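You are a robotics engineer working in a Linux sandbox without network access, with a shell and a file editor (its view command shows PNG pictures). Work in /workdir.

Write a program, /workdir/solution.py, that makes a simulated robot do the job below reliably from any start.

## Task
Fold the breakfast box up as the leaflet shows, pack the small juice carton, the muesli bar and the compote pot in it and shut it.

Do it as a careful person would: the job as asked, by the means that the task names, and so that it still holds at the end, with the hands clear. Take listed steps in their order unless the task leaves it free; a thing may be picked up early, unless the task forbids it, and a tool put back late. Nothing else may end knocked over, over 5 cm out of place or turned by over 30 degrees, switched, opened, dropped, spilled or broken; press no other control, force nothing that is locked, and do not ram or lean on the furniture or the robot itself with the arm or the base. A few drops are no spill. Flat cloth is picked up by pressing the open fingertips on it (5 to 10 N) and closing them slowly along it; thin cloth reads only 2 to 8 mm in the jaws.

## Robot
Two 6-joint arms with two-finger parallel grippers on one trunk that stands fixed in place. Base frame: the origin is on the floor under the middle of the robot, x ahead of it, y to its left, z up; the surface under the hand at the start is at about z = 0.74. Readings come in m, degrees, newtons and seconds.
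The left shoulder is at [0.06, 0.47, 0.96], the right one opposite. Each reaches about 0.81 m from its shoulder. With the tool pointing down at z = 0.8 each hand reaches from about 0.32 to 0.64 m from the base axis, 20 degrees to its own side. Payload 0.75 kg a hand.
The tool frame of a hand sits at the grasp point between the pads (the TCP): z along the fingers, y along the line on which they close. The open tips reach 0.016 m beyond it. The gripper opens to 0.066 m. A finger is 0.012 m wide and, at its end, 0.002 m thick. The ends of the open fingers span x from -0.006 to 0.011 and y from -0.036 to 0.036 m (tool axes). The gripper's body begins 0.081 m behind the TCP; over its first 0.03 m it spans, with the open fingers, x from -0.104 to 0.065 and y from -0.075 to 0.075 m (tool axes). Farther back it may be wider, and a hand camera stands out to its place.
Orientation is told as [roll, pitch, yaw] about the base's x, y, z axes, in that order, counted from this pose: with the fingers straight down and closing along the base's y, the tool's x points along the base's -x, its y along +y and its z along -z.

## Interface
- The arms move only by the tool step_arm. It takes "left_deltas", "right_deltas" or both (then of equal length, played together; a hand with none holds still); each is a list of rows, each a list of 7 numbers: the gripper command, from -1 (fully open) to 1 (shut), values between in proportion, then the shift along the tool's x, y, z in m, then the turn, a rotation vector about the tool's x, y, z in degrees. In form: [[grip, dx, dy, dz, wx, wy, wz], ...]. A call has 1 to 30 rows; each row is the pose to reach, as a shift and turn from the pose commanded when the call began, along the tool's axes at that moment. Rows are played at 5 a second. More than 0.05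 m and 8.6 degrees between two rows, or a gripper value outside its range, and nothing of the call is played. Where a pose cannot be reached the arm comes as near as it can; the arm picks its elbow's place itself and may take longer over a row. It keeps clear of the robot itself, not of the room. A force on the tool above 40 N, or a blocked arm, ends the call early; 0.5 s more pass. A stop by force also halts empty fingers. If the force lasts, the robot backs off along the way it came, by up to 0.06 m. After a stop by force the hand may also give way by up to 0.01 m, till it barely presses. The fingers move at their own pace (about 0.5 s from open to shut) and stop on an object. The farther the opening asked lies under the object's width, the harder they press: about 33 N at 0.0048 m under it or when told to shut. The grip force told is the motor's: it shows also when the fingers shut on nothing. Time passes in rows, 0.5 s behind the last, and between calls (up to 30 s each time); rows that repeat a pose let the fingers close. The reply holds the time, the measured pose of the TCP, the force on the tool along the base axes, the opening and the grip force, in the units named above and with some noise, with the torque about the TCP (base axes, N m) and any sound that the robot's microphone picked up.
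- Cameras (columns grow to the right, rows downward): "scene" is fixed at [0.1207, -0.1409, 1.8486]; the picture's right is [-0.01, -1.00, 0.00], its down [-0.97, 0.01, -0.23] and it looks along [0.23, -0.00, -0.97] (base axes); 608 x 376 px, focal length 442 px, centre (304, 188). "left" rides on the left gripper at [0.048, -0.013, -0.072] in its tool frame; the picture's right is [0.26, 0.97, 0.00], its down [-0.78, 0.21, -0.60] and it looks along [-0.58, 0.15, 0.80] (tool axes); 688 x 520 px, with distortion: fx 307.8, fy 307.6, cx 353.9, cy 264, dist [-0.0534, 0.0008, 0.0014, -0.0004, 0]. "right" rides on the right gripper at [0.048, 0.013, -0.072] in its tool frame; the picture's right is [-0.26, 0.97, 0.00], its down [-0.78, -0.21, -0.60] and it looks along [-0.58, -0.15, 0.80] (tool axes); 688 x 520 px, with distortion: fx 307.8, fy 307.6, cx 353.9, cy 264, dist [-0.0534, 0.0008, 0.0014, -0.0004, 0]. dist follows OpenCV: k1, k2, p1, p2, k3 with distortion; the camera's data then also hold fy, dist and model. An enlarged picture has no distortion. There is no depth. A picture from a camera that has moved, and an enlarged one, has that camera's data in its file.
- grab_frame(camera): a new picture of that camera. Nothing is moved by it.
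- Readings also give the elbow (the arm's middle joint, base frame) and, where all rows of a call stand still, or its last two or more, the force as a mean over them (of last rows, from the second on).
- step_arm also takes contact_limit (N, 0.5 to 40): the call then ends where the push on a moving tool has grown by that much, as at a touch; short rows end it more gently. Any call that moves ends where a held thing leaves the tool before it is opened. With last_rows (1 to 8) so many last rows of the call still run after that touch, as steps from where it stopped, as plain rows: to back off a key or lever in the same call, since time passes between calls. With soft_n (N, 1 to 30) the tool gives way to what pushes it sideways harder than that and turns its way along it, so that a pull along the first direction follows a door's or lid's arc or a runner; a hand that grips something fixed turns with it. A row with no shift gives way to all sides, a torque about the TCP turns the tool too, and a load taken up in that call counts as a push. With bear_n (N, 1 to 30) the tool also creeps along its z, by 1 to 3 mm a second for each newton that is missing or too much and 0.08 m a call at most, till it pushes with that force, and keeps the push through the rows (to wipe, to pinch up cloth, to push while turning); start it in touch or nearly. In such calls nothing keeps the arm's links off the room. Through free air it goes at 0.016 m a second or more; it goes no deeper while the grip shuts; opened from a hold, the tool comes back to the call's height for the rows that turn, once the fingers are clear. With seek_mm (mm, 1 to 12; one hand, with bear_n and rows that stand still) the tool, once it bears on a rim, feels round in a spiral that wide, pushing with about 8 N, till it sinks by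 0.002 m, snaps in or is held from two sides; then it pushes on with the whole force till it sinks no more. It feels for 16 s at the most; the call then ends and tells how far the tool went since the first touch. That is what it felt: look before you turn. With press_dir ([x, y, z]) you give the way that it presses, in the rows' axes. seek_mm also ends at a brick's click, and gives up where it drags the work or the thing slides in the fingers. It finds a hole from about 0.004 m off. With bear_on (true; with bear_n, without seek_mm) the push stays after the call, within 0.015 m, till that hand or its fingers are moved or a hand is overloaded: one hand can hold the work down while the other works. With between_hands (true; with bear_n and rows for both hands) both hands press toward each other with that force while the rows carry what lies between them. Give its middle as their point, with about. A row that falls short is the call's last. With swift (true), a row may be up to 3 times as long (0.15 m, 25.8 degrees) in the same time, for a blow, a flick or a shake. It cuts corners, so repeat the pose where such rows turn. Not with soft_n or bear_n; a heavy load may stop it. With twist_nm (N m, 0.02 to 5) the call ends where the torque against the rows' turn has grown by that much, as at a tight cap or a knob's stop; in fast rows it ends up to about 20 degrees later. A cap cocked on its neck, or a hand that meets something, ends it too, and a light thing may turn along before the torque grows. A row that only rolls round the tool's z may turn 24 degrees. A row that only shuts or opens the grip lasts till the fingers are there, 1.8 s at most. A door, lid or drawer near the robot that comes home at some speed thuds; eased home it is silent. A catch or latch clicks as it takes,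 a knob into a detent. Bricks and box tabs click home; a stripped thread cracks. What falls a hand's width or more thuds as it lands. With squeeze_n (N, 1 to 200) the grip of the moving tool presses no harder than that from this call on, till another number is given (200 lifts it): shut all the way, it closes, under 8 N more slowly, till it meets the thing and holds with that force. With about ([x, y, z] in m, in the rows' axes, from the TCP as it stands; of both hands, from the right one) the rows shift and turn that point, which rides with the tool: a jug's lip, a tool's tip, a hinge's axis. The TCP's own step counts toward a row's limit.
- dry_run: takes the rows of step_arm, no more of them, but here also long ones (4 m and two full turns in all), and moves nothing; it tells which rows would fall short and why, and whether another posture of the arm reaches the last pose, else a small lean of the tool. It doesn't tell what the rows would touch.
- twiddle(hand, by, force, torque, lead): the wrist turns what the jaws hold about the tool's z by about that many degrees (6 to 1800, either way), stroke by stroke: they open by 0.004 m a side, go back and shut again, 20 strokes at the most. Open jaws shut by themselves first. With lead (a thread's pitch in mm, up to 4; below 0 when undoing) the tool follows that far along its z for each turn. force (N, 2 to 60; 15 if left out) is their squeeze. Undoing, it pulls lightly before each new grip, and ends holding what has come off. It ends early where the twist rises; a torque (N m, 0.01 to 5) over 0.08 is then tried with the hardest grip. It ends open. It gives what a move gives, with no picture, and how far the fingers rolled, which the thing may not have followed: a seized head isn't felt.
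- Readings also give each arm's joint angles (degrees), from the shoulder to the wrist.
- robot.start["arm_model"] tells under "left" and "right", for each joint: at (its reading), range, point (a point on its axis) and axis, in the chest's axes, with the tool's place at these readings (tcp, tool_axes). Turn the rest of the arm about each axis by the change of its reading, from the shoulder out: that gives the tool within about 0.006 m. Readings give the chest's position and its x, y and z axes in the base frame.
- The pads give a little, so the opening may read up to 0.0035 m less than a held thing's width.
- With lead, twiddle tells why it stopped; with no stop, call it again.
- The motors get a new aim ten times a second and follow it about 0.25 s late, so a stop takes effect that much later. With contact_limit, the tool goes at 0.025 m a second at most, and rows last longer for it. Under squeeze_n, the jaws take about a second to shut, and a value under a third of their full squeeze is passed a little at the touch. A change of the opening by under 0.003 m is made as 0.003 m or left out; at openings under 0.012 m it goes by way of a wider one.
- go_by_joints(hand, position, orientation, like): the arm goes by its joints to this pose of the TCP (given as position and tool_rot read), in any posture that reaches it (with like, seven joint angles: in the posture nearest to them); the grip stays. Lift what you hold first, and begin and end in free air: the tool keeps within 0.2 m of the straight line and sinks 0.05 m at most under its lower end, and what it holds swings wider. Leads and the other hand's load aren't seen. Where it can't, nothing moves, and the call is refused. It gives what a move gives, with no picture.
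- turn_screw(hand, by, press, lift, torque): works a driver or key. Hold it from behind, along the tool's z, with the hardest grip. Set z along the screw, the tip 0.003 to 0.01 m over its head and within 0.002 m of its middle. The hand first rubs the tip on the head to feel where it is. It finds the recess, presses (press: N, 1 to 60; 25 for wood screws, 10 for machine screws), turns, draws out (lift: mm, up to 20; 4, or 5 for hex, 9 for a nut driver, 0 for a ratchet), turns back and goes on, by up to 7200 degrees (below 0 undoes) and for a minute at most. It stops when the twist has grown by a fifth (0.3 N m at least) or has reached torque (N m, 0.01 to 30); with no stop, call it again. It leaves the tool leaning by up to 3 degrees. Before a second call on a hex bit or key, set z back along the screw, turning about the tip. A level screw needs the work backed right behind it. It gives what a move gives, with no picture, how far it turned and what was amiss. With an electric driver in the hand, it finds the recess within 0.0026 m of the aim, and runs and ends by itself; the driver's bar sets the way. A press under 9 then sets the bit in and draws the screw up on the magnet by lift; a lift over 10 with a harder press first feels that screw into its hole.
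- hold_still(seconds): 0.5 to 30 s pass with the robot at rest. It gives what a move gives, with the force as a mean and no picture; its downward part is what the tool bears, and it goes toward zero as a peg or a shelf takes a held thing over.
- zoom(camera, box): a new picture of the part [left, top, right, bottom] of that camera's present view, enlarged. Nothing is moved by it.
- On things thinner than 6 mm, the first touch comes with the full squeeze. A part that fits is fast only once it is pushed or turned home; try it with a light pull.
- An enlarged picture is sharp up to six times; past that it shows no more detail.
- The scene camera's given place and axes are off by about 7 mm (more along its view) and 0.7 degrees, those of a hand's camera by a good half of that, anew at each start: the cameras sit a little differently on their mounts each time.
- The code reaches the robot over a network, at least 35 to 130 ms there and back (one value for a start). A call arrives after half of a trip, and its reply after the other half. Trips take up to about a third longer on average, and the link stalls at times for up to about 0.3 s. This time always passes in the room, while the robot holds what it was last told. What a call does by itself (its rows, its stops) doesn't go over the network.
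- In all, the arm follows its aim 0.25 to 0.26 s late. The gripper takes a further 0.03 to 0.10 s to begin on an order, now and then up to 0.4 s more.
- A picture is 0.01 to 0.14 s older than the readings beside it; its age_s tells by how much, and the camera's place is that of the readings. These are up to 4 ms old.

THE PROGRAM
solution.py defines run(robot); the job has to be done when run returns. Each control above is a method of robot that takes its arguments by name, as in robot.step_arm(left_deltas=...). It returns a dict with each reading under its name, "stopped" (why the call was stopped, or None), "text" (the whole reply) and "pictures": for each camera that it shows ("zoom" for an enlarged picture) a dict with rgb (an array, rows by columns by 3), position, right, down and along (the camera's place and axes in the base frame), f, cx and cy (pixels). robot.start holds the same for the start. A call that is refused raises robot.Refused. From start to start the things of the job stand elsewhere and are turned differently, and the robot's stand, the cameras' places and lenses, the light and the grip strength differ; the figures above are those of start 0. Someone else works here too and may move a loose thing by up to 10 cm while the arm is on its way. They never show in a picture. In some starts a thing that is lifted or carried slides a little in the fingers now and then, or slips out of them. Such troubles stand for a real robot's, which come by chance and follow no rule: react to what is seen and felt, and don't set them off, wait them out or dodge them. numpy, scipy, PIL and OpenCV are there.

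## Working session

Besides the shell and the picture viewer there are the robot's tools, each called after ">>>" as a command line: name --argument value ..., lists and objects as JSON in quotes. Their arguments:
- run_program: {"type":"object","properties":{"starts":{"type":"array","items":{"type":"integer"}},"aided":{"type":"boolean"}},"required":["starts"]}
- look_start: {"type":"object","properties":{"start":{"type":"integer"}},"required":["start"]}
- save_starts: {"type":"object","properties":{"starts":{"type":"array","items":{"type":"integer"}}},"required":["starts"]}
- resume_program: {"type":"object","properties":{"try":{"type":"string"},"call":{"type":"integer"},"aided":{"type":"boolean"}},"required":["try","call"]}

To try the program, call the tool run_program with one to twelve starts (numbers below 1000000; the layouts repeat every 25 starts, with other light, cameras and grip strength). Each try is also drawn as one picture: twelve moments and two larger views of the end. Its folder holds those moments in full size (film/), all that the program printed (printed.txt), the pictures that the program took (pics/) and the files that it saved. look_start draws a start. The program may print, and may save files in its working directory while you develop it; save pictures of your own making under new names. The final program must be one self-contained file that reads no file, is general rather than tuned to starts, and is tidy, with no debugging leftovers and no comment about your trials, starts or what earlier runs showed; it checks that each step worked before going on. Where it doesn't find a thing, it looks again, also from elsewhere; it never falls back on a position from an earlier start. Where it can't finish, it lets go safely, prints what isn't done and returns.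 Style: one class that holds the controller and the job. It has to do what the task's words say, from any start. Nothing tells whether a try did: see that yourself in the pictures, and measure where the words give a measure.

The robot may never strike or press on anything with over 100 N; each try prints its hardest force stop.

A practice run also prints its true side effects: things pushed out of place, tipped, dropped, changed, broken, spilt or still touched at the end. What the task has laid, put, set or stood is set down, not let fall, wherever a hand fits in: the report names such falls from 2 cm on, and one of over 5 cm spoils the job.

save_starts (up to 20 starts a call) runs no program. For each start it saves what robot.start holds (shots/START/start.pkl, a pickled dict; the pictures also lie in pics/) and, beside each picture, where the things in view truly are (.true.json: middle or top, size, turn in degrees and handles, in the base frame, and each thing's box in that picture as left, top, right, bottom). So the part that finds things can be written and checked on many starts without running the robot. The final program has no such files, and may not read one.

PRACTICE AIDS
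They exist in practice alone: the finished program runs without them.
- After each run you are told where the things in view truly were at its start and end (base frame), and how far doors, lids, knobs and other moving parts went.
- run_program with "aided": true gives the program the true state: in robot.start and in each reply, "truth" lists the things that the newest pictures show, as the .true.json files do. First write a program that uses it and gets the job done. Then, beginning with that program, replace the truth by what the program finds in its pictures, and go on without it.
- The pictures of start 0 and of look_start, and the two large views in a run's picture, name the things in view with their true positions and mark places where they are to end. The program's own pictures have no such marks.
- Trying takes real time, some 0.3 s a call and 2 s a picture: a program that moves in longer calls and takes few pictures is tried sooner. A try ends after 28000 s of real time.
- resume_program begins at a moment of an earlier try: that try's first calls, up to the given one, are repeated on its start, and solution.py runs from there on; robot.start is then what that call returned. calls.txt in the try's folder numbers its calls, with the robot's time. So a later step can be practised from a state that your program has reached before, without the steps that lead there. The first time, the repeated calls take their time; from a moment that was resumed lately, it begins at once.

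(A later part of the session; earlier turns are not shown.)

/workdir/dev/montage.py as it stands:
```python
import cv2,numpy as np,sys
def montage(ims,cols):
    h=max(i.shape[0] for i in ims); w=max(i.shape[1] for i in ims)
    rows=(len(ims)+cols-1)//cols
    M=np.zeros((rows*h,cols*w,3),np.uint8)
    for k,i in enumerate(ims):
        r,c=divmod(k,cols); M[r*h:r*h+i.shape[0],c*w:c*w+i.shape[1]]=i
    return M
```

View /workdir/dev/m0.png

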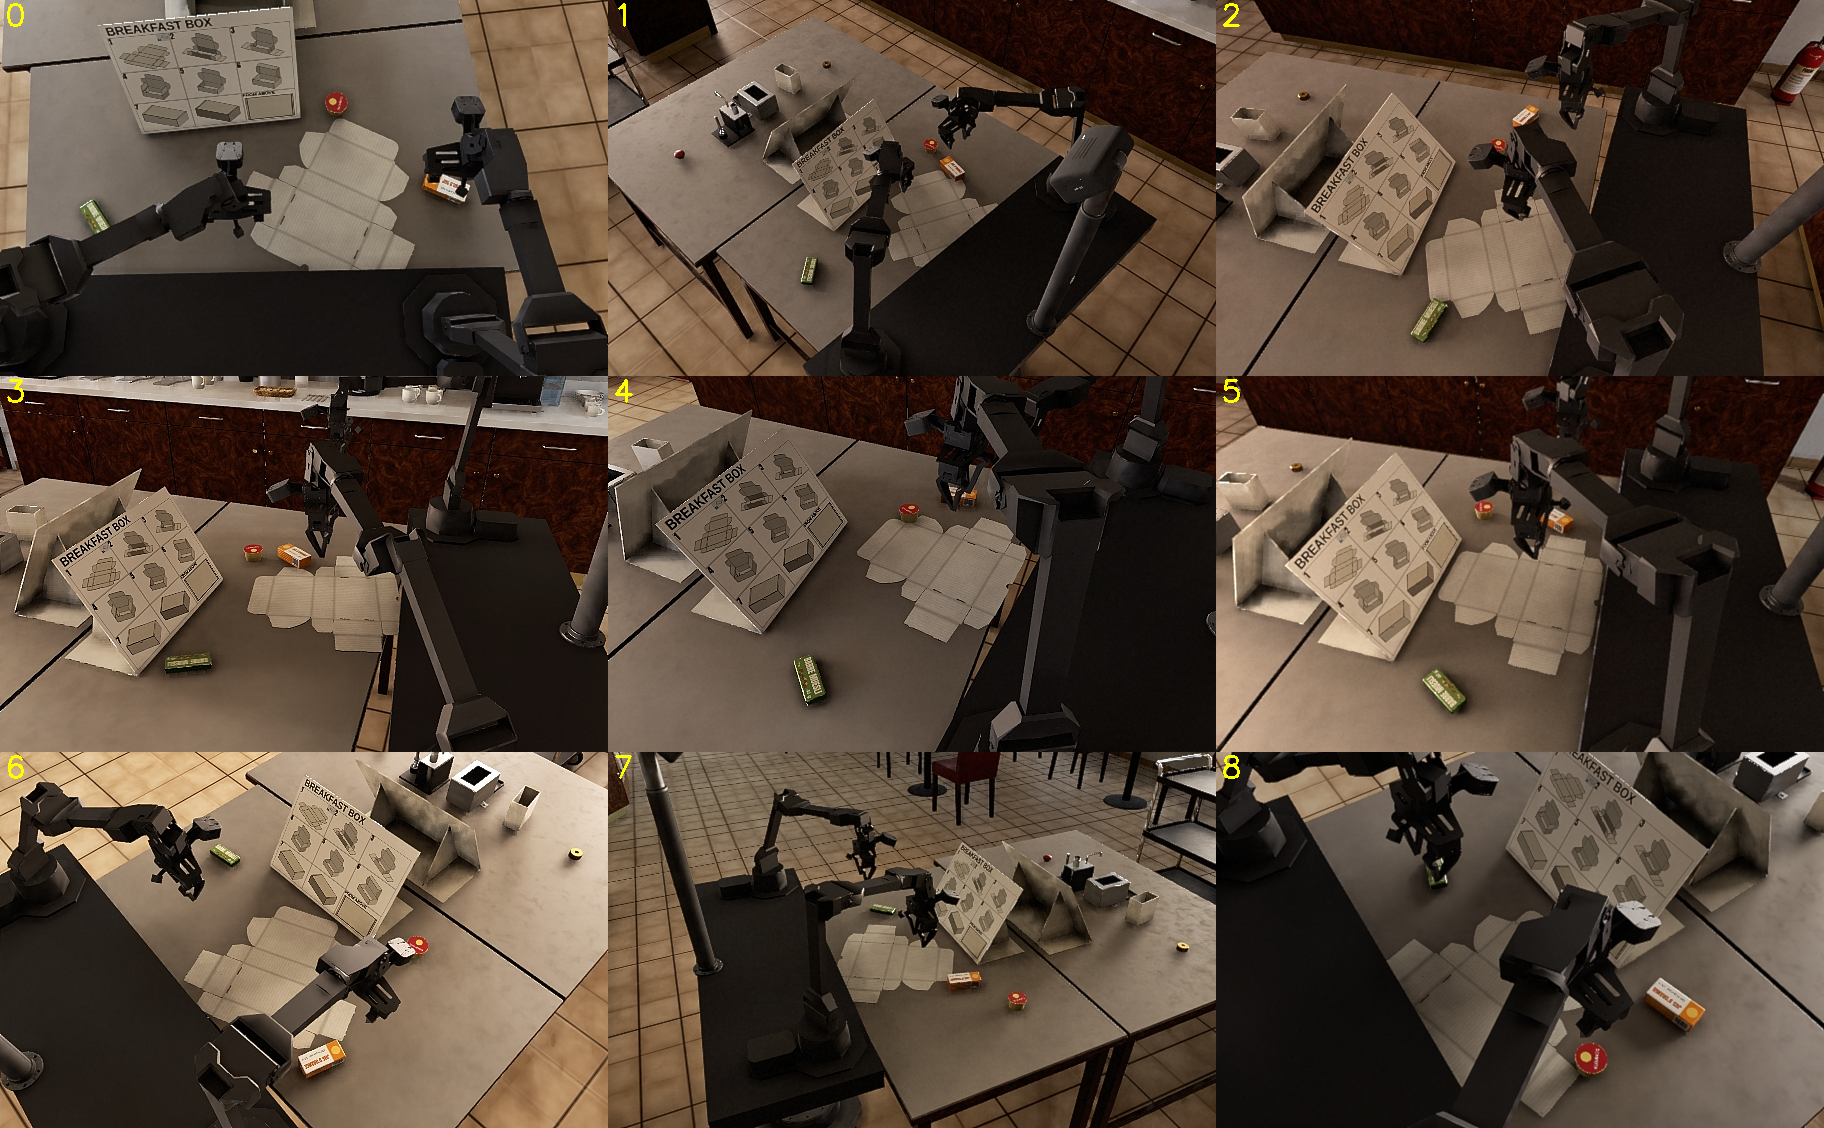

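View /workdir/dev/m1.png

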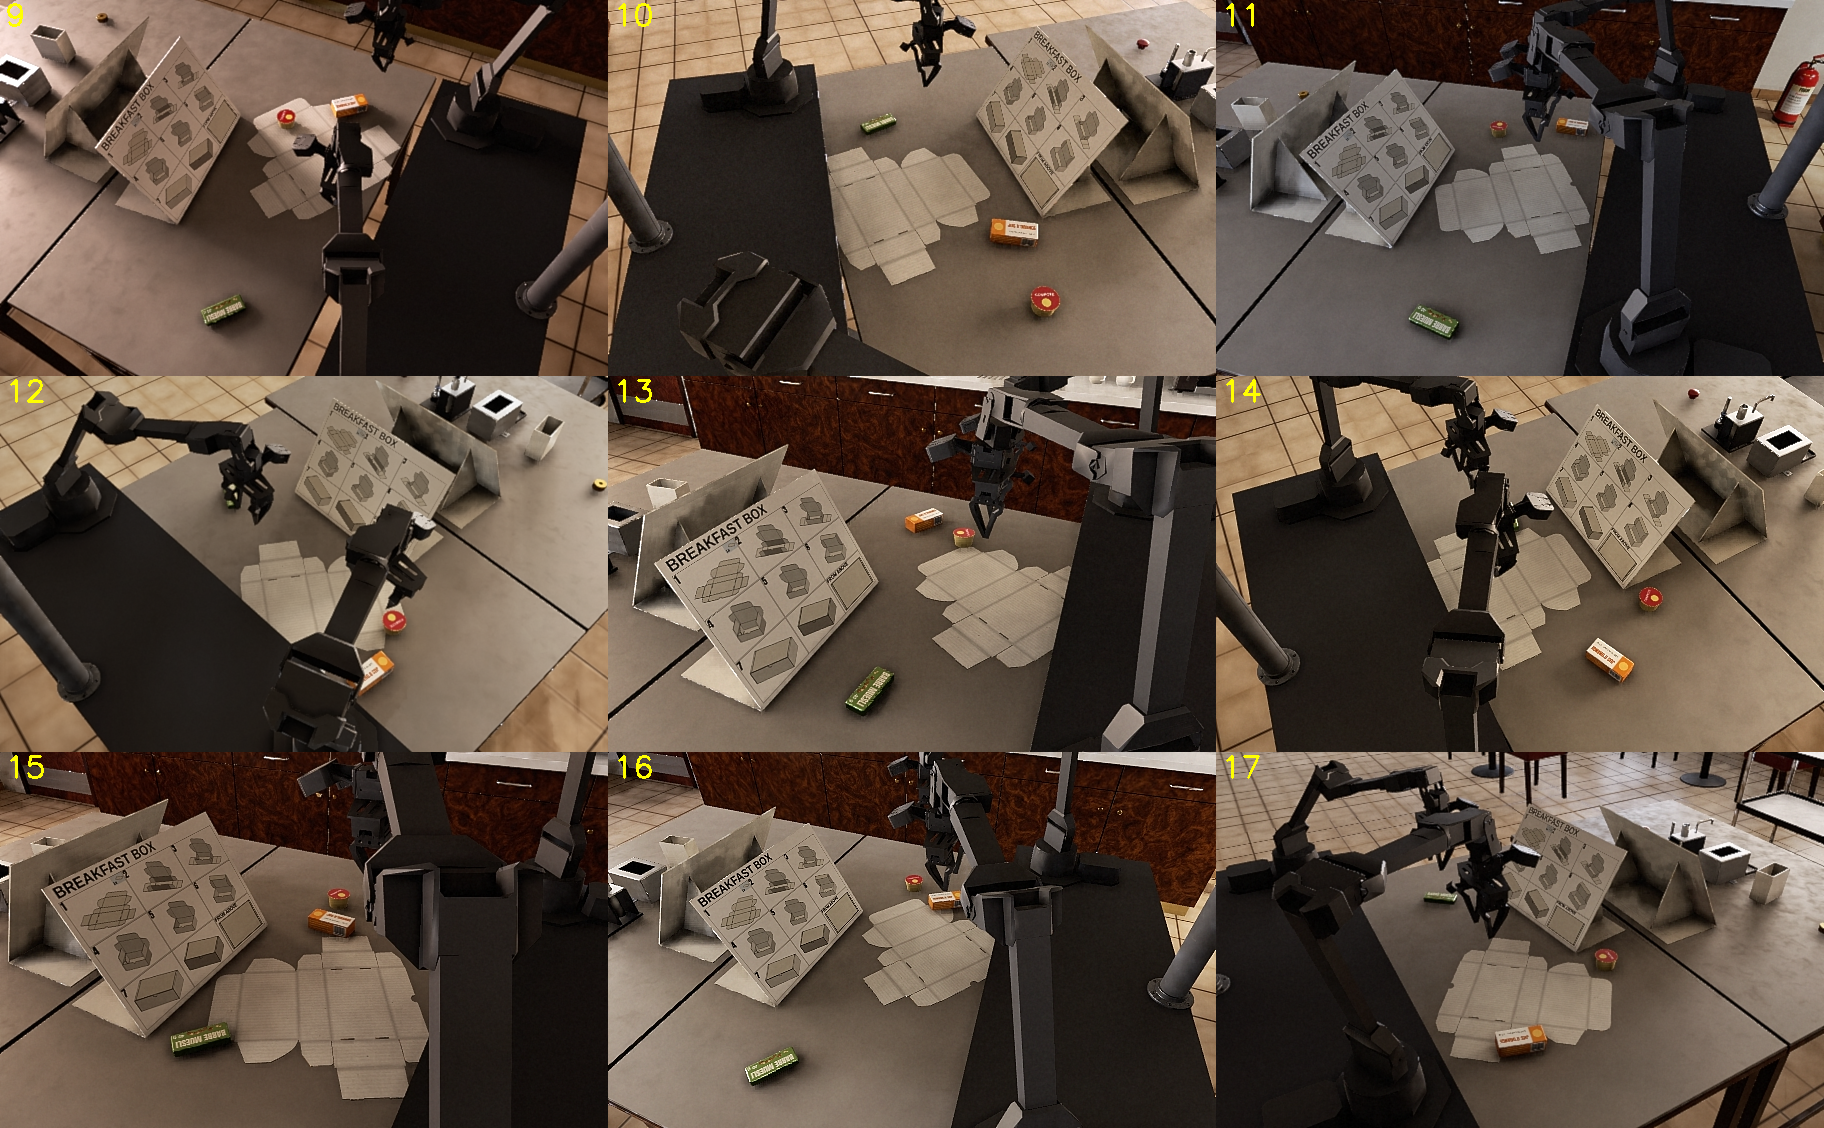

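View /workdir/dev/m2.png

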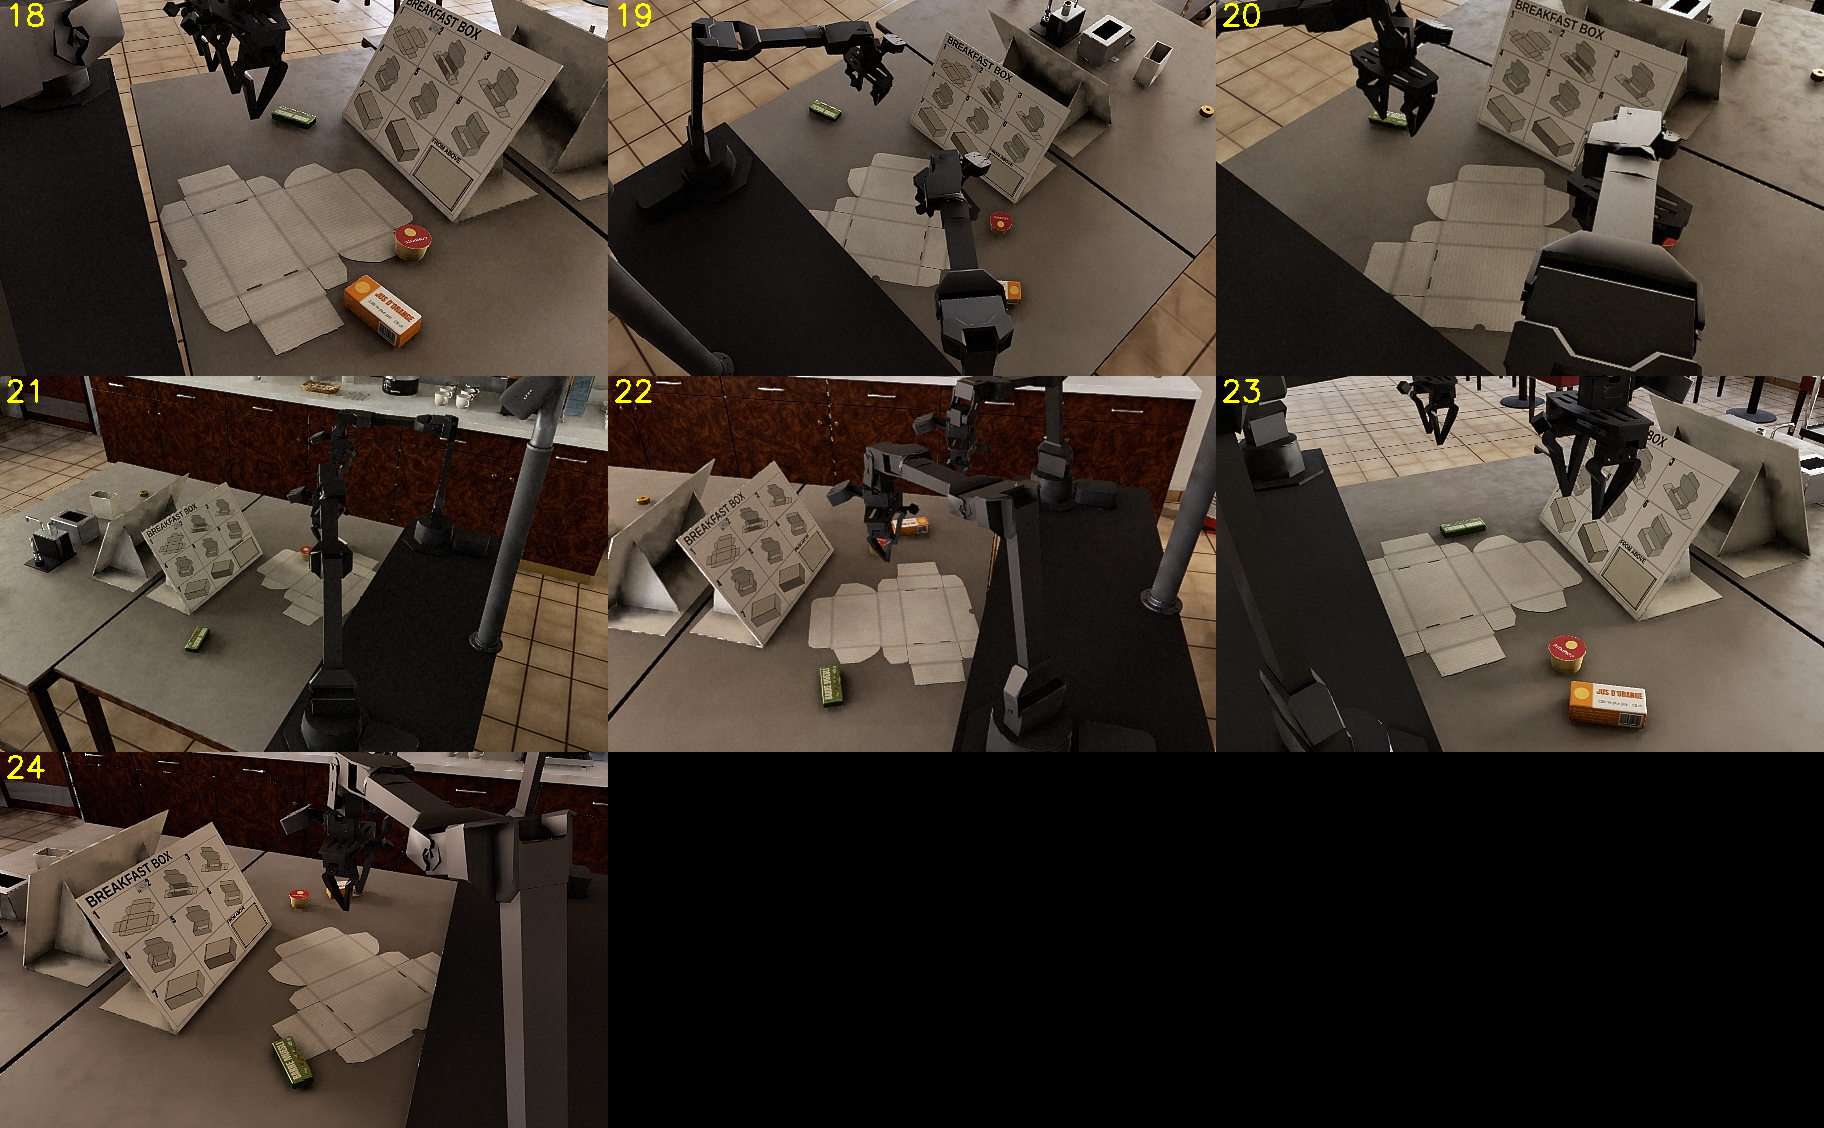

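```bash
cd /workdir; cat > solution.py <<'E'
import json
def run(robot):
    print(json.dumps(robot.start['truth'],indent=0)[:6000])
    print([a for a in dir(robot) if not a.startswith('_')])
    for box in ([100,0,310,140],[108,30,178,75],[165,25,235,70],[225,20,295,65],[115,62,185,107],[170,58,240,103],[228,55,298,100],[125,95,195,135],[178,90,248,130],[235,85,305,125],[240,110,420,275]):
        r=robot.zoom(camera='scene',box=box)
        print(r.keys(), r['text'], r['pictures']['zoom']['rgb'].shape)
    print(r['truth'])
E
```

```text
(no output)
```

>>> run_program --starts '[0]' --aided true

```text
start 0: the program ran to its end; ended at 1 s after 11 calls; force stops 0; side effects: none; picture: runs/003_start0/film.png
truly, at the start (base frame, m): breakfast box middle [0.292, -0.204, 0.741], turned -116.0 degrees; small juice carton middle [0.383, -0.514, 0.756], turned -114.0 degrees; breakfast box inside top [0.295, -0.206, 0.742], turned -116.0 degrees; muesli bar middle [0.317, 0.365, 0.749], turned -145.0 degrees; compote pot middle [0.611, -0.245, 0.757], turned 164.0 degrees; breakfast box left front ear middle [0.272, -0.05, 0.741], turned to -0.0 degrees (shut 90.0, open 0.0); breakfast box left wall top middle [0.365, -0.055, 0.741], turned to 0.0 degrees (shut 90.0, open 0.0); breakfast box left inner wall middle [0.379, -0.027, 0.741], turned to 0.0 degrees (shut 90.0, open 0.0); breakfast box left outer wall middle [0.351, -0.083, 0.741], turned to 0.0 degrees (shut 90.0, open 0.0); breakfast box front wall middle [0.214, -0.165, 0.741], turned to 0.0 degrees (shut 90.0, open 0.0); breakfast box left back ear middle [0.426, -0.126, 0.741], turned to 0.0 degrees (shut 90.0, open 0.0); breakfast box right lid wing middle [0.397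, -0.389, 0.741], turned to 0.0 degrees (shut 90.0, open 0.0); breakfast box right back ear middle [0.312, -0.358, 0.741], turned to 0.0 degrees (shut 90.0, open 0.0); breakfast box right inner wall middle [0.204, -0.381, 0.741], turned to 0.0 degrees (shut 90.0, open 0.0); breakfast box right wall top middle [0.218, -0.353, 0.741], turned to 0.0 degrees (shut 90.0, open 0.0); breakfast box right outer wall middle [0.232, -0.325, 0.741], turned to 0.0 degrees (shut 90.0, open 0.0)
truly, at the end (base frame, m): breakfast box middle [0.292, -0.204, 0.741], turned -116.0 degrees; small juice carton middle [0.383, -0.514, 0.756], turned -114.0 degrees; breakfast box inside top [0.295, -0.206, 0.742], turned -116.0 degrees; muesli bar middle [0.317, 0.365, 0.749], turned -145.0 degrees; compote pot middle [0.611, -0.245, 0.757], turned 164.0 degrees; breakfast box left front ear middle [0.272, -0.05, 0.741], turned to -0.0 degrees (shut 90.0, open 0.0); breakfast box left wall top middle [0.365, -0.055, 0.741], turned to 0.0 degrees (shut 90.0, open 0.0); breakfast box left inner wall middle [0.379, -0.027, 0.741], turned to 0.0 degrees (shut 90.0, open 0.0); breakfast box left outer wall middle [0.351, -0.083, 0.741], turned to 0.0 degrees (shut 90.0, open 0.0); breakfast box front wall middle [0.214, -0.165, 0.741], turned to 0.0 degrees (shut 90.0, open 0.0); breakfast box left back ear middle [0.426, -0.126, 0.741], turned to 0.0 degrees (shut 90.0, open 0.0); breakfast box right lid wing middle [0.397, -0.389, 0.741], turned to 0.0 degrees (shut 90.0, open 0.0); breakfast box right back ear middle [0.312, -0.358, 0.741], turned to 0.0 degrees (shut 90.0, open 0.0); breakfast box right inner wall middle [0.204, -0.381, 0.741], turned to 0.0 degrees (shut 90.0, open 0.0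); breakfast box right wall top middle [0.218, -0.353, 0.741], turned to 0.0 degrees (shut 90.0, open 0.0); breakfast box right outer wall middle [0.232, -0.325, 0.741], turned to 0.0 degrees (shut 90.0, open 0.0)
truly, parts that move: breakfast box left front ear turns from 90 (shut) to 0 (open) degrees: -0 at the start, -0 to -0 on the way, -0 at the end; breakfast box left wall top turns from 90 (shut) to 0 (open) degrees: 0 at the start, 0 to 0 on the way, 0 at the end; breakfast box left inner wall turns from 90 (shut) to 0 (open) degrees: 0 at the start, 0 to 0 on the way, 0 at the end; breakfast box left outer wall turns from 90 (shut) to 0 (open) degrees: 0 at the start, 0 to 0 on the way, 0 at the end; breakfast box front wall turns from 90 (shut) to 0 (open) degrees: 0 at the start, 0 to 0 on the way, 0 at the end; breakfast box left back ear turns from 90 (shut) to 0 (open) degrees: 0 at the start, 0 to 0 on the way, 0 at the end; breakfast box right lid wing turns from 90 (shut) to 0 (open) degrees: 0 at the start, 0 to 0 on the way, 0 at the end; breakfast box right back ear turns from 90 (shut) to 0 (open) degrees: 0 at the start, 0 to 0 on the way, 0 at the end
top_z': [0.74, 0.758]}, {'name': 'compote pot', 'centre': [0.611, -0.245, 0.757], 'size': [0.058, 0.058, 0.035], 'yaw': 164.0, 'tilt': 0, 'foot_top_z': [0.74, 0.775]}, {'name': 'breakfast box left front ear', 'centre': [0.272, -0.05, 0.741], 'handles': [[0.285, -0.033, 0.741]], 'moves': 'turns', 'axis': [0.9, -0.44, 0.0], 'pivot': [0.259, -0.072, 0.741], 'now': -0.0, 'shut_open': [90.0, 0.0]}, {'name': 'breakfast box left wall top', 'centre': [0.365, -0.055, 0.741], 'moves': 'turns', 'axis': [0.9, -0.44, 0.0], 'pivot': [0.364, -0.057, 0.741], 'now': 0.0, 'shut_open': [90.0, 0.0]}, {'name': 'breakfast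 box left inner wall', 'centre': [0.379, -0.027, 0.741], 'handles': [[0.388, -0.008, 0.741]], 'moves': 'turns', 'axis': [0.9, -0.44, 0.0], 'pivot': [0.366, -0.053, 0.741], 'now': 0.0, 'shut_open': [90.0, 0.0]}, {'name': 'breakfast box left outer wall', 'centre': [0.351, -0.083, 0.741], 'moves': 'turns', 'axis': [0.9, -0.44, 0.0], 'pivot': [0.339, -0.109, 0.741], 'now': 0.0, 'shut_open': [90.0, 0.0]}, {'name': 'breakfast box front wall', 'centre': [0.214, -0.165, 0.741], 'moves': 'turns', 'axis': [0.44, 0.9, 0.0], 'pivot': [0.239, -0.178, 0.741], 'now': 0.0, 'shut_open': [90.0, 0.0]}, {'name': 'breakfast box left back ear', 'centre': [0.426, -0.126, 0.741], 'handles': [[0.432, -0.106, 0.741]], 'moves': 'turns', 'axis': [0.9, -0.44, 0.0], 'pivot': [0.416, -0.15, 0.741], 'now': 0.0, 'shut_open': [90.0, 0.0]}, {'name': 'breakfast box right lid wing', 'centre': [0.397, -0.389, 0.741], 'handles': [[0.399, -0.412, 0.741]], 'moves': 'turns', 'axis': [-0.9, 0.44, 0.0], 'pivot': [0.404, -0.368, 0.741], 'now': 0.0, 'shut_open': [90.0, 0.0]}, {'name': 'breakfast box right back ear', 'centre': [0.312, -0.358, 0.741], 'handles': [[0.299, -0.375, 0.741]], 'moves': 'turns', 'axis': [-0.9, 0.44, 0.0], 'pivot': [0.325, -0.336, 0.741], 'now': 0.0, 'shut_open': [90.0, 0.0]}, {'name': 'breakfast box right inner wall', 'centre': [0.204, -0.381, 0.741], 'handles': [[0.195, -0.399, 0.741]], 'moves': 'turns', 'axis': [-0.9, 0.44, 0.0], 'pivot': [0.217, -0.355, 0.741], 'now': 0.0, 'shut_open': [90.0, 0.0]}, {'name': 'breakfast box right wall top', 'centre': [0.218, -0.353, 0.741], 'moves': 'turns', 'axis': [-0.9, 0.44, 0.0], 'pivot': [0.219, -0.351, 0.741], 'now': 0.0, 'shut_open': [90.0, 0.0]}, {'name': 'breakfast box right outer wall', 'centre': [0.232, -0.325, 0.741], 'moves': 'turns', 'axis':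 [-0.9, 0.44, 0.0], 'pivot': [0.245, -0.299, 0.741], 'now': 0.0, 'shut_open': [90.0, 0.0]}]
```

```bash
cd /workdir; ls -R runs | head -60; cat runs/003_start0/calls.txt; grep -v '^[-0-9"{}\[]' runs/003_start0/printed.txt | cut -c1-600 | tail -15; python3 -c "
import sys,glob; sys.path.insert(0,'dev')
from montage import *
fs=sorted(glob.glob('runs/003_start0/pics/*zoom*.png'))
ims=[cv2.imread(f) for f in fs]
print([i.shape for i in ims])
cv2.imwrite('dev/a.png',montage(ims[1:10],3))
"
```

```text
runs:
003_start0

runs/003_start0:
calls.txt
film
film.png
pics
printed.txt
solution.py

runs/003_start0/film:
00_0s.png
01_0s.png
02_0s.png
03_0s.png
04_0s.png
05_0s.png
06_1s.png
07_1s.png
08_1s.png
09_1s.png
10_1s.png
11_1s.png

runs/003_start0/pics:
000_left.json
000_left.png
000_right.json
000_right.png
000_scene.json
000_scene.png
001_zoom.json
001_zoom.png
002_zoom.json
002_zoom.png
003_zoom.json
003_zoom.png
004_zoom.json
004_zoom.png
005_zoom.json
005_zoom.png
006_zoom.json
006_zoom.png
007_zoom.json
007_zoom.png
008_zoom.json
008_zoom.png
009_zoom.json
009_zoom.png
010_zoom.json
010_zoom.png
011_zoom.json
011_zoom.png
1 0.1 s zoom
2 0.2 s zoom
3 0.3 s zoom
4 0.4 s zoom
5 0.5 s zoom
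6 0.6 s zoom
7 0.7 s zoom
8 0.7 s zoom
9 0.8 s zoom
10 0.9 s zoom
11 1.0 s zoom
],
],
]
]
dict_keys(['stopped', 'text', '2.69 times; it has an f, cx and cy of its own', 'truth', 'pictures']) 2.69 times; it has an f, cx and cy of its own (376, 608, 3)
dict_keys(['stopped', 'text', '8.36 times; it has an f, cx and cy of its own', 'truth', 'pictures']) 8.36 times; it has an f, cx and cy of its own (376, 608, 3)
dict_keys(['stopped', 'text', '8.36 times; it has an f, cx and cy of its own', 'truth', 'pictures']) 8.36 times; it has an f, cx and cy of its own (376, 608, 3)
dict_keys(['stopped', 'text', '8.36 times; it has an f, cx and cy of its own', 'truth', 'pictures']) 8.36 times; it has an f, cx and cy of its own (376, 608, 3)
dict_keys(['stopped', 'text', '8.36 times; it has an f, cx and cy of its own', 'truth', 'pictures']) 8.36 times; it has an f, cx and cy of its own (376, 608, 3)
dict_keys(['stopped', 'text', '8.36 times; it has an f, cx and cy of its own', 'truth', 'pictures']) 8.36 times; it has an f, cx and cy of its own (376, 608, 3)
dict_keys(['stopped', 'text', '8.36 times; it has an f, cx and cy of its own', 'truth', 'pictures']) 8.36 times; it has an f, cx and cy of its own (376, 608, 3)
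dict_keys(['stopped', 'text', '8.69 times; it has an f, cx and cy of its own', 'truth', 'pictures']) 8.69 times; it has an f, cx and cy of its own (376, 608, 3)
dict_keys(['stopped', 'text', '8.69 times; it has an f, cx and cy of its own', 'truth', 'pictures']) 8.69 times; it has an f, cx and cy of its own (376, 608, 3)
dict_keys(['stopped', 'text', '8.69 times; it has an f, cx and cy of its own', 'truth', 'pictures']) 8.69 times; it has an f, cx and cy of its own (376, 608, 3)
dict_keys(['stopped', 'text', '2.28 times; it has an f, cx and cy of its own', 'truth', 'pictures']) 2.28 times; it has an f, cx and cy of its own (376, 608, 3)
[(376, 608, 3), (376, 608, 3), (376, 608, 3), (376, 608, 3), (376, 608, 3), (376, 608, 3), (376, 608, 3), (376, 608, 3), (376, 608, 3), (376, 608, 3), (376, 608, 3)]
```

View /workdir/dev/a.png

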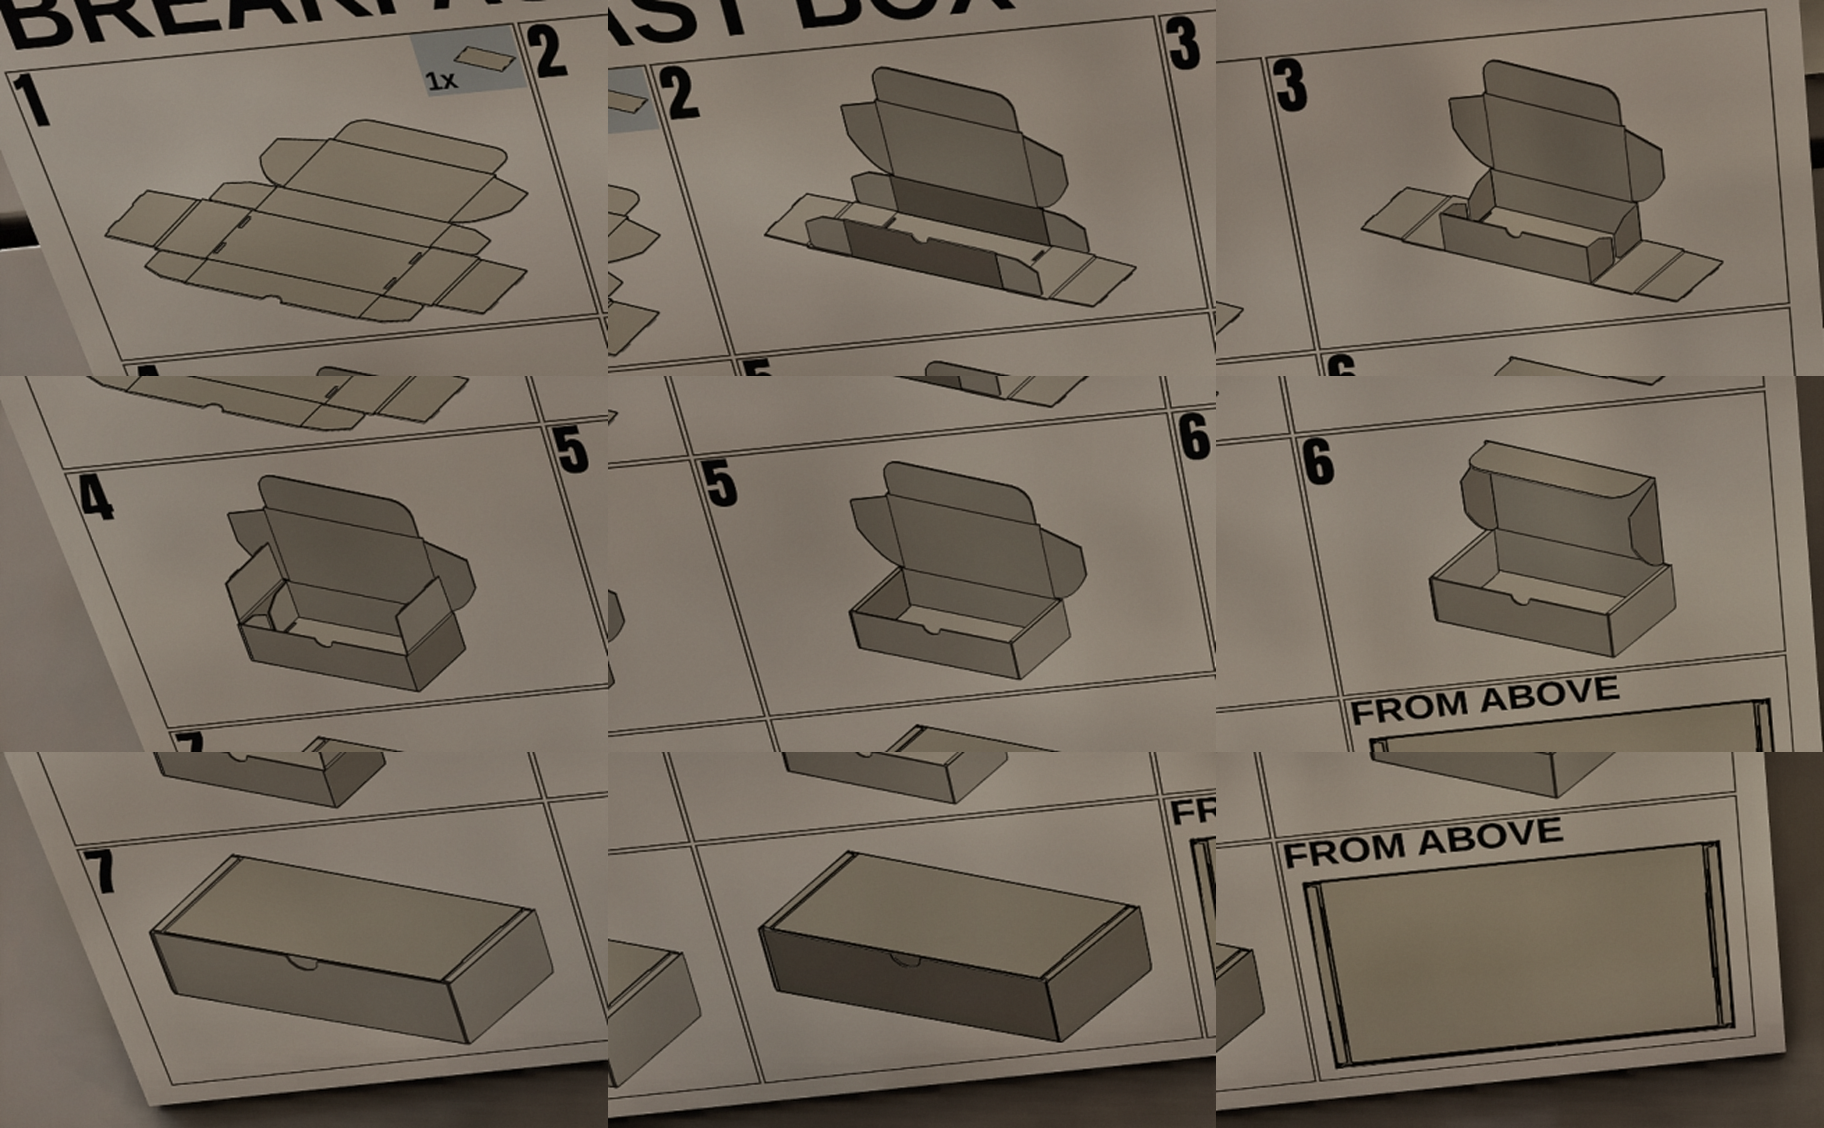

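View /workdir/runs/003_start0/film.png

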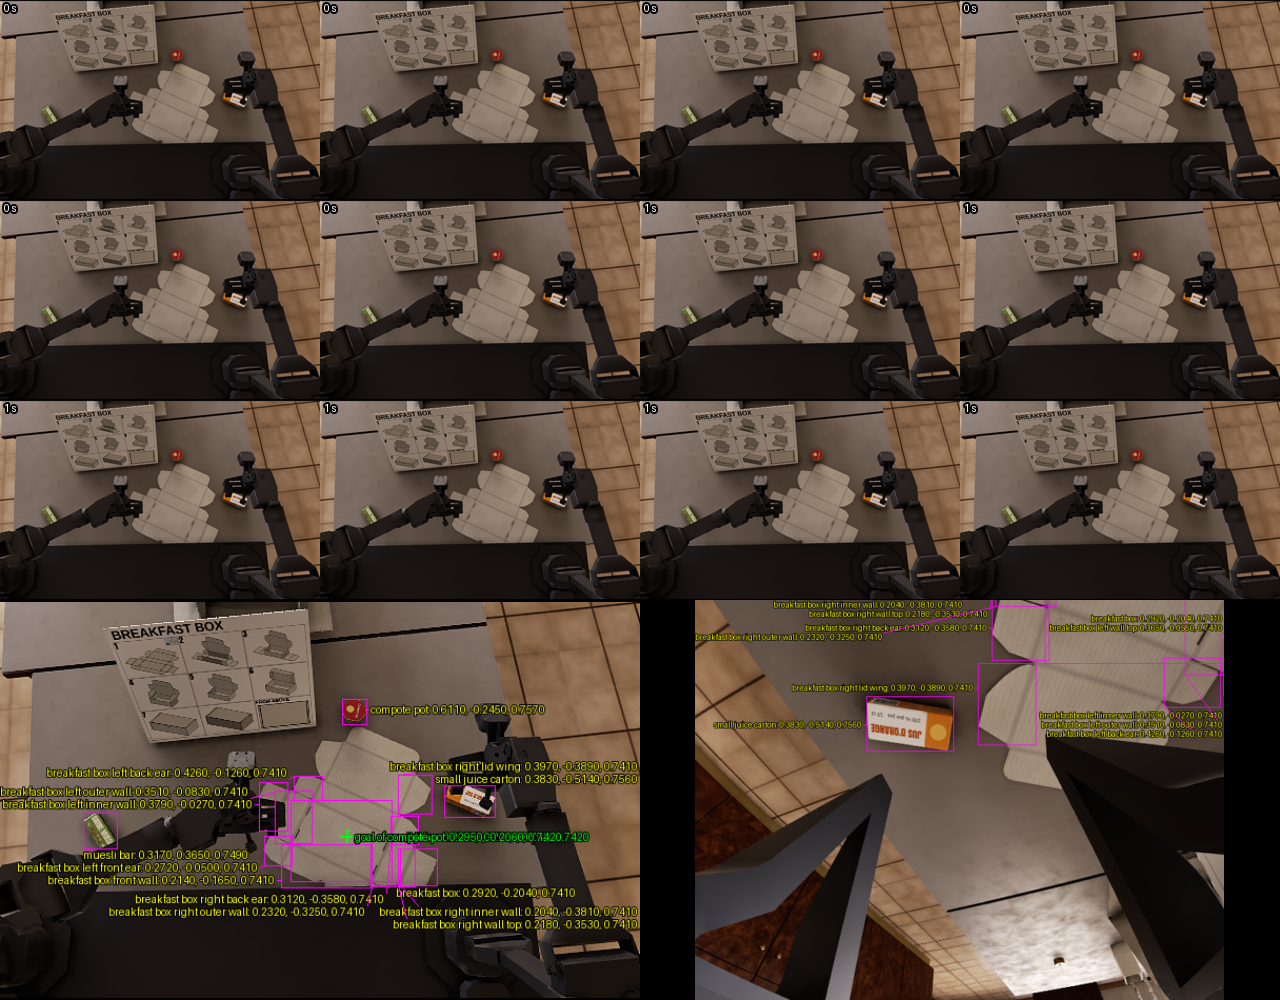

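```bash
cd /workdir; python3 - <<'E'
import json,pickle,numpy as np,glob,collections
parts=collections.defaultdict(list)
for s in range(25):
    d={}
    for f in glob.glob(f'/workdir/shots/{s}/pics/*.true.json'):
        for x in json.load(open(f))['things']: d[x['name']]=x
    b=d['breakfast box']; c=np.array(b['centre']); 
    ax=[x['axis'] for n,x in d.items() if 'left outer' in n]
    y=np.radians(b['yaw']); R=np.array([[np.cos(y),-np.sin(y),0],[np.sin(y),np.cos(y),0],[0,0,1]])
    for n,x in d.items():
        if 'pivot' in x:
            parts[n].append(np.r_[(np.array(x['centre'])-c)@R,(np.array(x['pivot'])-c)@R,np.array(x['axis'])@R,x['shut_open'], (np.array(x.get('handles',[c])[0])-c)@R])
        elif n=='leaflet': print(s,x)
        elif 'inside' in n: parts[n].append((np.array(x['top'])-c)@R)
np.set_printoptions(precision=4,suppress=True,linewidth=200)
for n,v in sorted(parts.items()):
    print(n,len(v),np.mean(v,0))
E
python3 - <<'E'
import pickle,numpy as np
np.set_printoptions(precision=3,suppress=True,linewidth=200)
for s in range(25):
    p=pickle.load(open(f'/workdir/shots/{s}/start.pkl','rb'))['pictures']
    c=p['scene']; print(s,c['position'],c['along'],c['f'],c['rgb'].shape,c.get('dist'),p['left']['f'],p['left']['rgb'].shape, p['left']['dist'])
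E
```

```text
10 {'name': 'leaflet', 'centre': [0.741, 0.178, 0.873], 'size': [0.42, 0.193, 0.265], 'yaw': -84.0, 'tilt': 0, 'foot_top_z': [0.74, 1.005], 'box': [19, 265, 414, 560]}
breakfast box back wall 18 [ 0.0001  0.0875  0.      0.0001  0.0584  0.      1.0001 -0.0018  0.     90.      0.      0.      0.      0.    ]
breakfast box front wall 19 [-0.0002 -0.0873  0.     -0.0001 -0.0586  0.     -1.0004  0.0023  0.     90.      0.      0.      0.      0.    ]
breakfast box inside 25 [0.    0.004 0.001]
breakfast box left back ear 23 [-0.129   0.086   0.     -0.1033  0.088   0.      0.0025  1.0003  0.     90.      0.     -0.1497  0.0822  0.    ]
breakfast box left front ear 21 [-0.1294 -0.0856  0.     -0.1036 -0.0878  0.      0.0033  0.9998  0.     90.      0.     -0.1501 -0.0817  0.    ]
breakfast box left inner wall 24 [-0.197   0.0003  0.     -0.1686  0.0002  0.      0.003   0.9999  0.     90.      0.     -0.2179  0.0004  0.    ]
breakfast box left lid wing 11 [-0.1191  0.1758  0.     -0.0975  0.1728  0.      0.0011  1.0002  0.     90.      0.     -0.1394  0.1883  0.    ]
breakfast box left outer wall 24 [-0.135   0.0001  0.     -0.1057  0.0001  0.      0.003   0.9999  0.     90.      0.      0.      0.      0.    ]
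breakfast box left wall top 24 [-0.1663  0.0002  0.     -0.1637  0.0003  0.      0.003   0.9999  0.     90.      0.      0.      0.      0.    ]
breakfast box lid 9 [ 0.0002  0.1738  0.      0.0003  0.1165  0.      1.0008 -0.0029  0.     90.      0.      0.      0.      0.    ]
breakfast box right back ear 20 [ 0.1296  0.0856  0.      0.1038  0.0876  0.     -0.0032 -1.0001  0.     90.      0.      0.1502  0.0815  0.    ]
breakfast box right front ear 12 [ 0.1292 -0.0861  0.      0.1035 -0.0883  0.     -0.002  -1.001   0.     90.      0.      0.1501 -0.0823  0.    ]
breakfast box right inner wall 16 [ 0.1972 -0.0005  0.      0.1686 -0.0006  0.     -0.0027 -1.0005  0.     90.      0.      0.218  -0.0006  0.    ]
breakfast box right lid wing 10 [ 0.12    0.1755  0.      0.0981  0.1727  0.     -0.0041 -0.9992  0.     90.      0.      0.1402  0.1876  0.    ]
breakfast box right outer wall 18 [ 0.135  -0.0003  0.      0.1059 -0.0004  0.     -0.0024 -1.0003  0.     90.      0.      0.      0.      0.    ]
breakfast box right wall top 17 [ 0.1664 -0.0005  0.      0.1638 -0.0003  0.     -0.0022 -1.0003  0.     90.      0.      0.      0.      0.    ]
breakfast box tuck flap 8 [ 0.0002  0.2572  0.      0.0002  0.2311  0.      1.0009 -0.0024  0.     90.      0.      0.0001  0.2754  0.    ]
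0 [ 0.121 -0.141  1.849] [ 0.231 -0.002 -0.973] 441.6 (376, 608, 3) None 307.8 (520, 688, 3) [-0.053  0.001  0.001 -0.     0.   ]
1 [-0.419  0.731  2.294] [ 0.457 -0.431 -0.778] 516.5 (376, 608, 3) None 307.8 (520, 688, 3) [-0.053  0.001  0.001 -0.     0.   ]
2 [0.189 0.552 1.627] [ 0.202 -0.568 -0.798] 345.1 (376, 608, 3) None 307.8 (520, 688, 3) [-0.053  0.001  0.001 -0.     0.   ]
3 [0.191 0.98  1.508] [ 0.178 -0.848 -0.498] 516.5 (376, 608, 3) None 307.8 (520, 688, 3) [-0.053  0.001  0.001 -0.     0.   ]
4 [0.087 0.725 1.464] [ 0.374 -0.627 -0.683] 406.1 (376, 608, 3) None 307.8 (520, 688, 3) [-0.053  0.001  0.001 -0.     0.   ]
5 [0.213 0.692 1.518] [ 0.174 -0.68  -0.712] 395.5 (376, 608, 3) None 307.8 (520, 688, 3) [-0.053  0.001  0.001 -0.     0.   ]
6 [-0.012 -0.724  1.929] [ 0.366  0.43  -0.825] 516.5 (376, 608, 3) None 307.8 (520, 688, 3) [-0.053  0.001  0.001 -0.     0.   ]
7 [-0.067 -1.454  1.829] [ 0.293  0.777 -0.558] 516.5 (376, 608, 3) None 307.8 (520, 688, 3) [-0.053  0.001  0.001 -0.     0.   ]
8 [ 0.101 -0.526  1.66 ] [ 0.298  0.48  -0.825] 516.5 (376, 608, 3) None 307.8 (520, 688, 3) [-0.053  0.001  0.001 -0.     0.   ]
9 [0.07  0.603 1.921] [ 0.234 -0.516 -0.824] 513.4 (376, 608, 3) None 307.8 (520, 688, 3) [-0.053  0.001  0.001 -0.     0.   ]
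10 [ 0.201 -0.774  1.69 ] [ 0.135  0.685 -0.716] 516.5 (376, 608, 3) None 307.8 (520, 688, 3) [-0.053  0.001  0.001 -0.     0.   ]
11 [0.161 0.799 1.493] [ 0.218 -0.705 -0.675] 383.2 (376, 608, 3) None 307.8 (520, 688, 3) [-0.053  0.001  0.001 -0.     0.   ]
12 [-0.201 -0.682  1.865] [ 0.443  0.435 -0.784] 516.5 (376, 608, 3) None 307.8 (520, 688, 3) [-0.053  0.001  0.001 -0.     0.   ]
13 [0.179 0.84  1.396] [ 0.316 -0.775 -0.547] 467.7 (376, 608, 3) None 307.8 (520, 688, 3) [-0.053  0.001  0.001 -0.     0.   ]
14 [ 0.063 -0.68   1.864] [ 0.258  0.562 -0.786] 516.5 (376, 608, 3) None 307.8 (520, 688, 3) [-0.053  0.001  0.001 -0.     0.   ]
15 [0.111 0.568 1.336] [ 0.399 -0.724 -0.563] 456.3 (376, 608, 3) None 307.8 (520, 688, 3) [-0.053  0.001  0.001 -0.     0.   ]
16 [0.145 0.73  1.483] [ 0.214 -0.733 -0.645] 404.2 (376, 608, 3) None 307.8 (520, 688, 3) [-0.053  0.001  0.001 -0.     0.   ]
17 [-0.015 -1.084  1.575] [ 0.385  0.719 -0.579] 516.5 (376, 608, 3) None 307.8 (520, 688, 3) [-0.053  0.001  0.001 -0.     0.   ]
18 [ 0.177 -0.677  1.343] [ 0.29   0.749 -0.596] 516.5 (376, 608, 3) None 307.8 (520, 688, 3) [-0.053  0.001  0.001 -0.     0.   ]
19 [-0.101 -0.491  1.935] [ 0.385  0.427 -0.818] 516.5 (376, 608, 3) None 307.8 (520, 688, 3) [-0.053  0.001  0.001 -0.     0.   ]
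20 [-0.054 -0.507  1.535] [ 0.558  0.431 -0.709] 516.5 (376, 608, 3) None 307.8 (520, 688, 3) [-0.053  0.001  0.001 -0.     0.   ]
21 [-0.202  1.181  1.827] [ 0.353 -0.75  -0.56 ] 516.5 (376, 608, 3) None 307.8 (520, 688, 3) [-0.053  0.001  0.001 -0.     0.   ]
22 [0.117 1.022 1.563] [ 0.211 -0.793 -0.572] 516.5 (376, 608, 3) None 307.8 (520, 688, 3) [-0.053  0.001  0.001 -0.     0.   ]
23 [ 0.092 -0.824  1.319] [ 0.357  0.766 -0.534] 511.5 (376, 608, 3) None 307.8 (520, 688, 3) [-0.053  0.001  0.001 -0.     0.   ]
24 [0.182 0.698 1.346] [ 0.317 -0.765 -0.561] 423.1 (376, 608, 3) None 307.8 (520, 688, 3) [-0.053  0.001  0.001 -0.     0.   ]
```

View /workdir/runs/003_start0/pics/011_zoom.png

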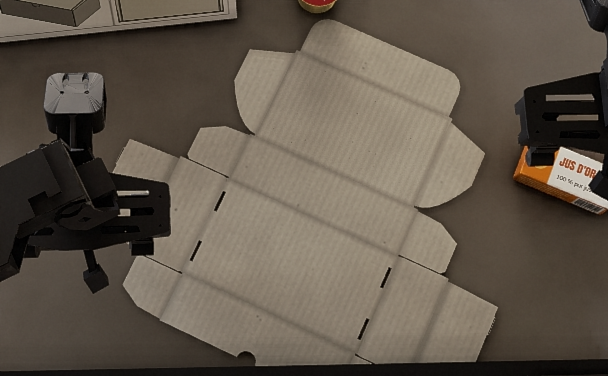

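```bash
cd /workdir; which gcc g++ cc clang; python3 - <<'E'
import pkgutil,sys
print([m.name for m in pkgutil.iter_modules() if 'site-packages' in str(m.module_finder)])
import numpy,scipy,cv2; print(numpy.__version__,scipy.__version__,cv2.__version__)
E
df -h /workdir | tail -1; lscpu | grep -E 'Model name|MHz'; cat runs/003_start0/pics/001_zoom.json
```

```text
['OpenGL', 'PIL', 'absl', 'etils', 'fsspec', 'glfw', 'importlib_resources', 'mujoco', 'numpy', 'scipy', 'typing_extensions', 'zipp']
2.3.5 1.16.1 4.12.0
/dev/vda        252G  1.5G   80G   2% /
{"position": [0.1207, -0.1409, 1.8486], "right": [-0.0103, -0.9999, 0.0], "down": [-0.973, 0.01, -0.2305], "along": [0.2305, -0.0024, -0.9731], "f": 1186.0, "cx": 569.9, "cy": 504.9, "age_s": 0.067}which: no gcc in (/usr/local/sbin:/usr/local/bin:/usr/sbin:/usr/bin:/sbin:/bin)
which: no g++ in (/usr/local/sbin:/usr/local/bin:/usr/sbin:/usr/bin:/sbin:/bin)
which: no cc in (/usr/local/sbin:/usr/local/bin:/usr/sbin:/usr/bin:/sbin:/bin)
which: no clang in (/usr/local/sbin:/usr/local/bin:/usr/sbin:/usr/bin:/sbin:/bin)
bash: lscpu: command not found
```

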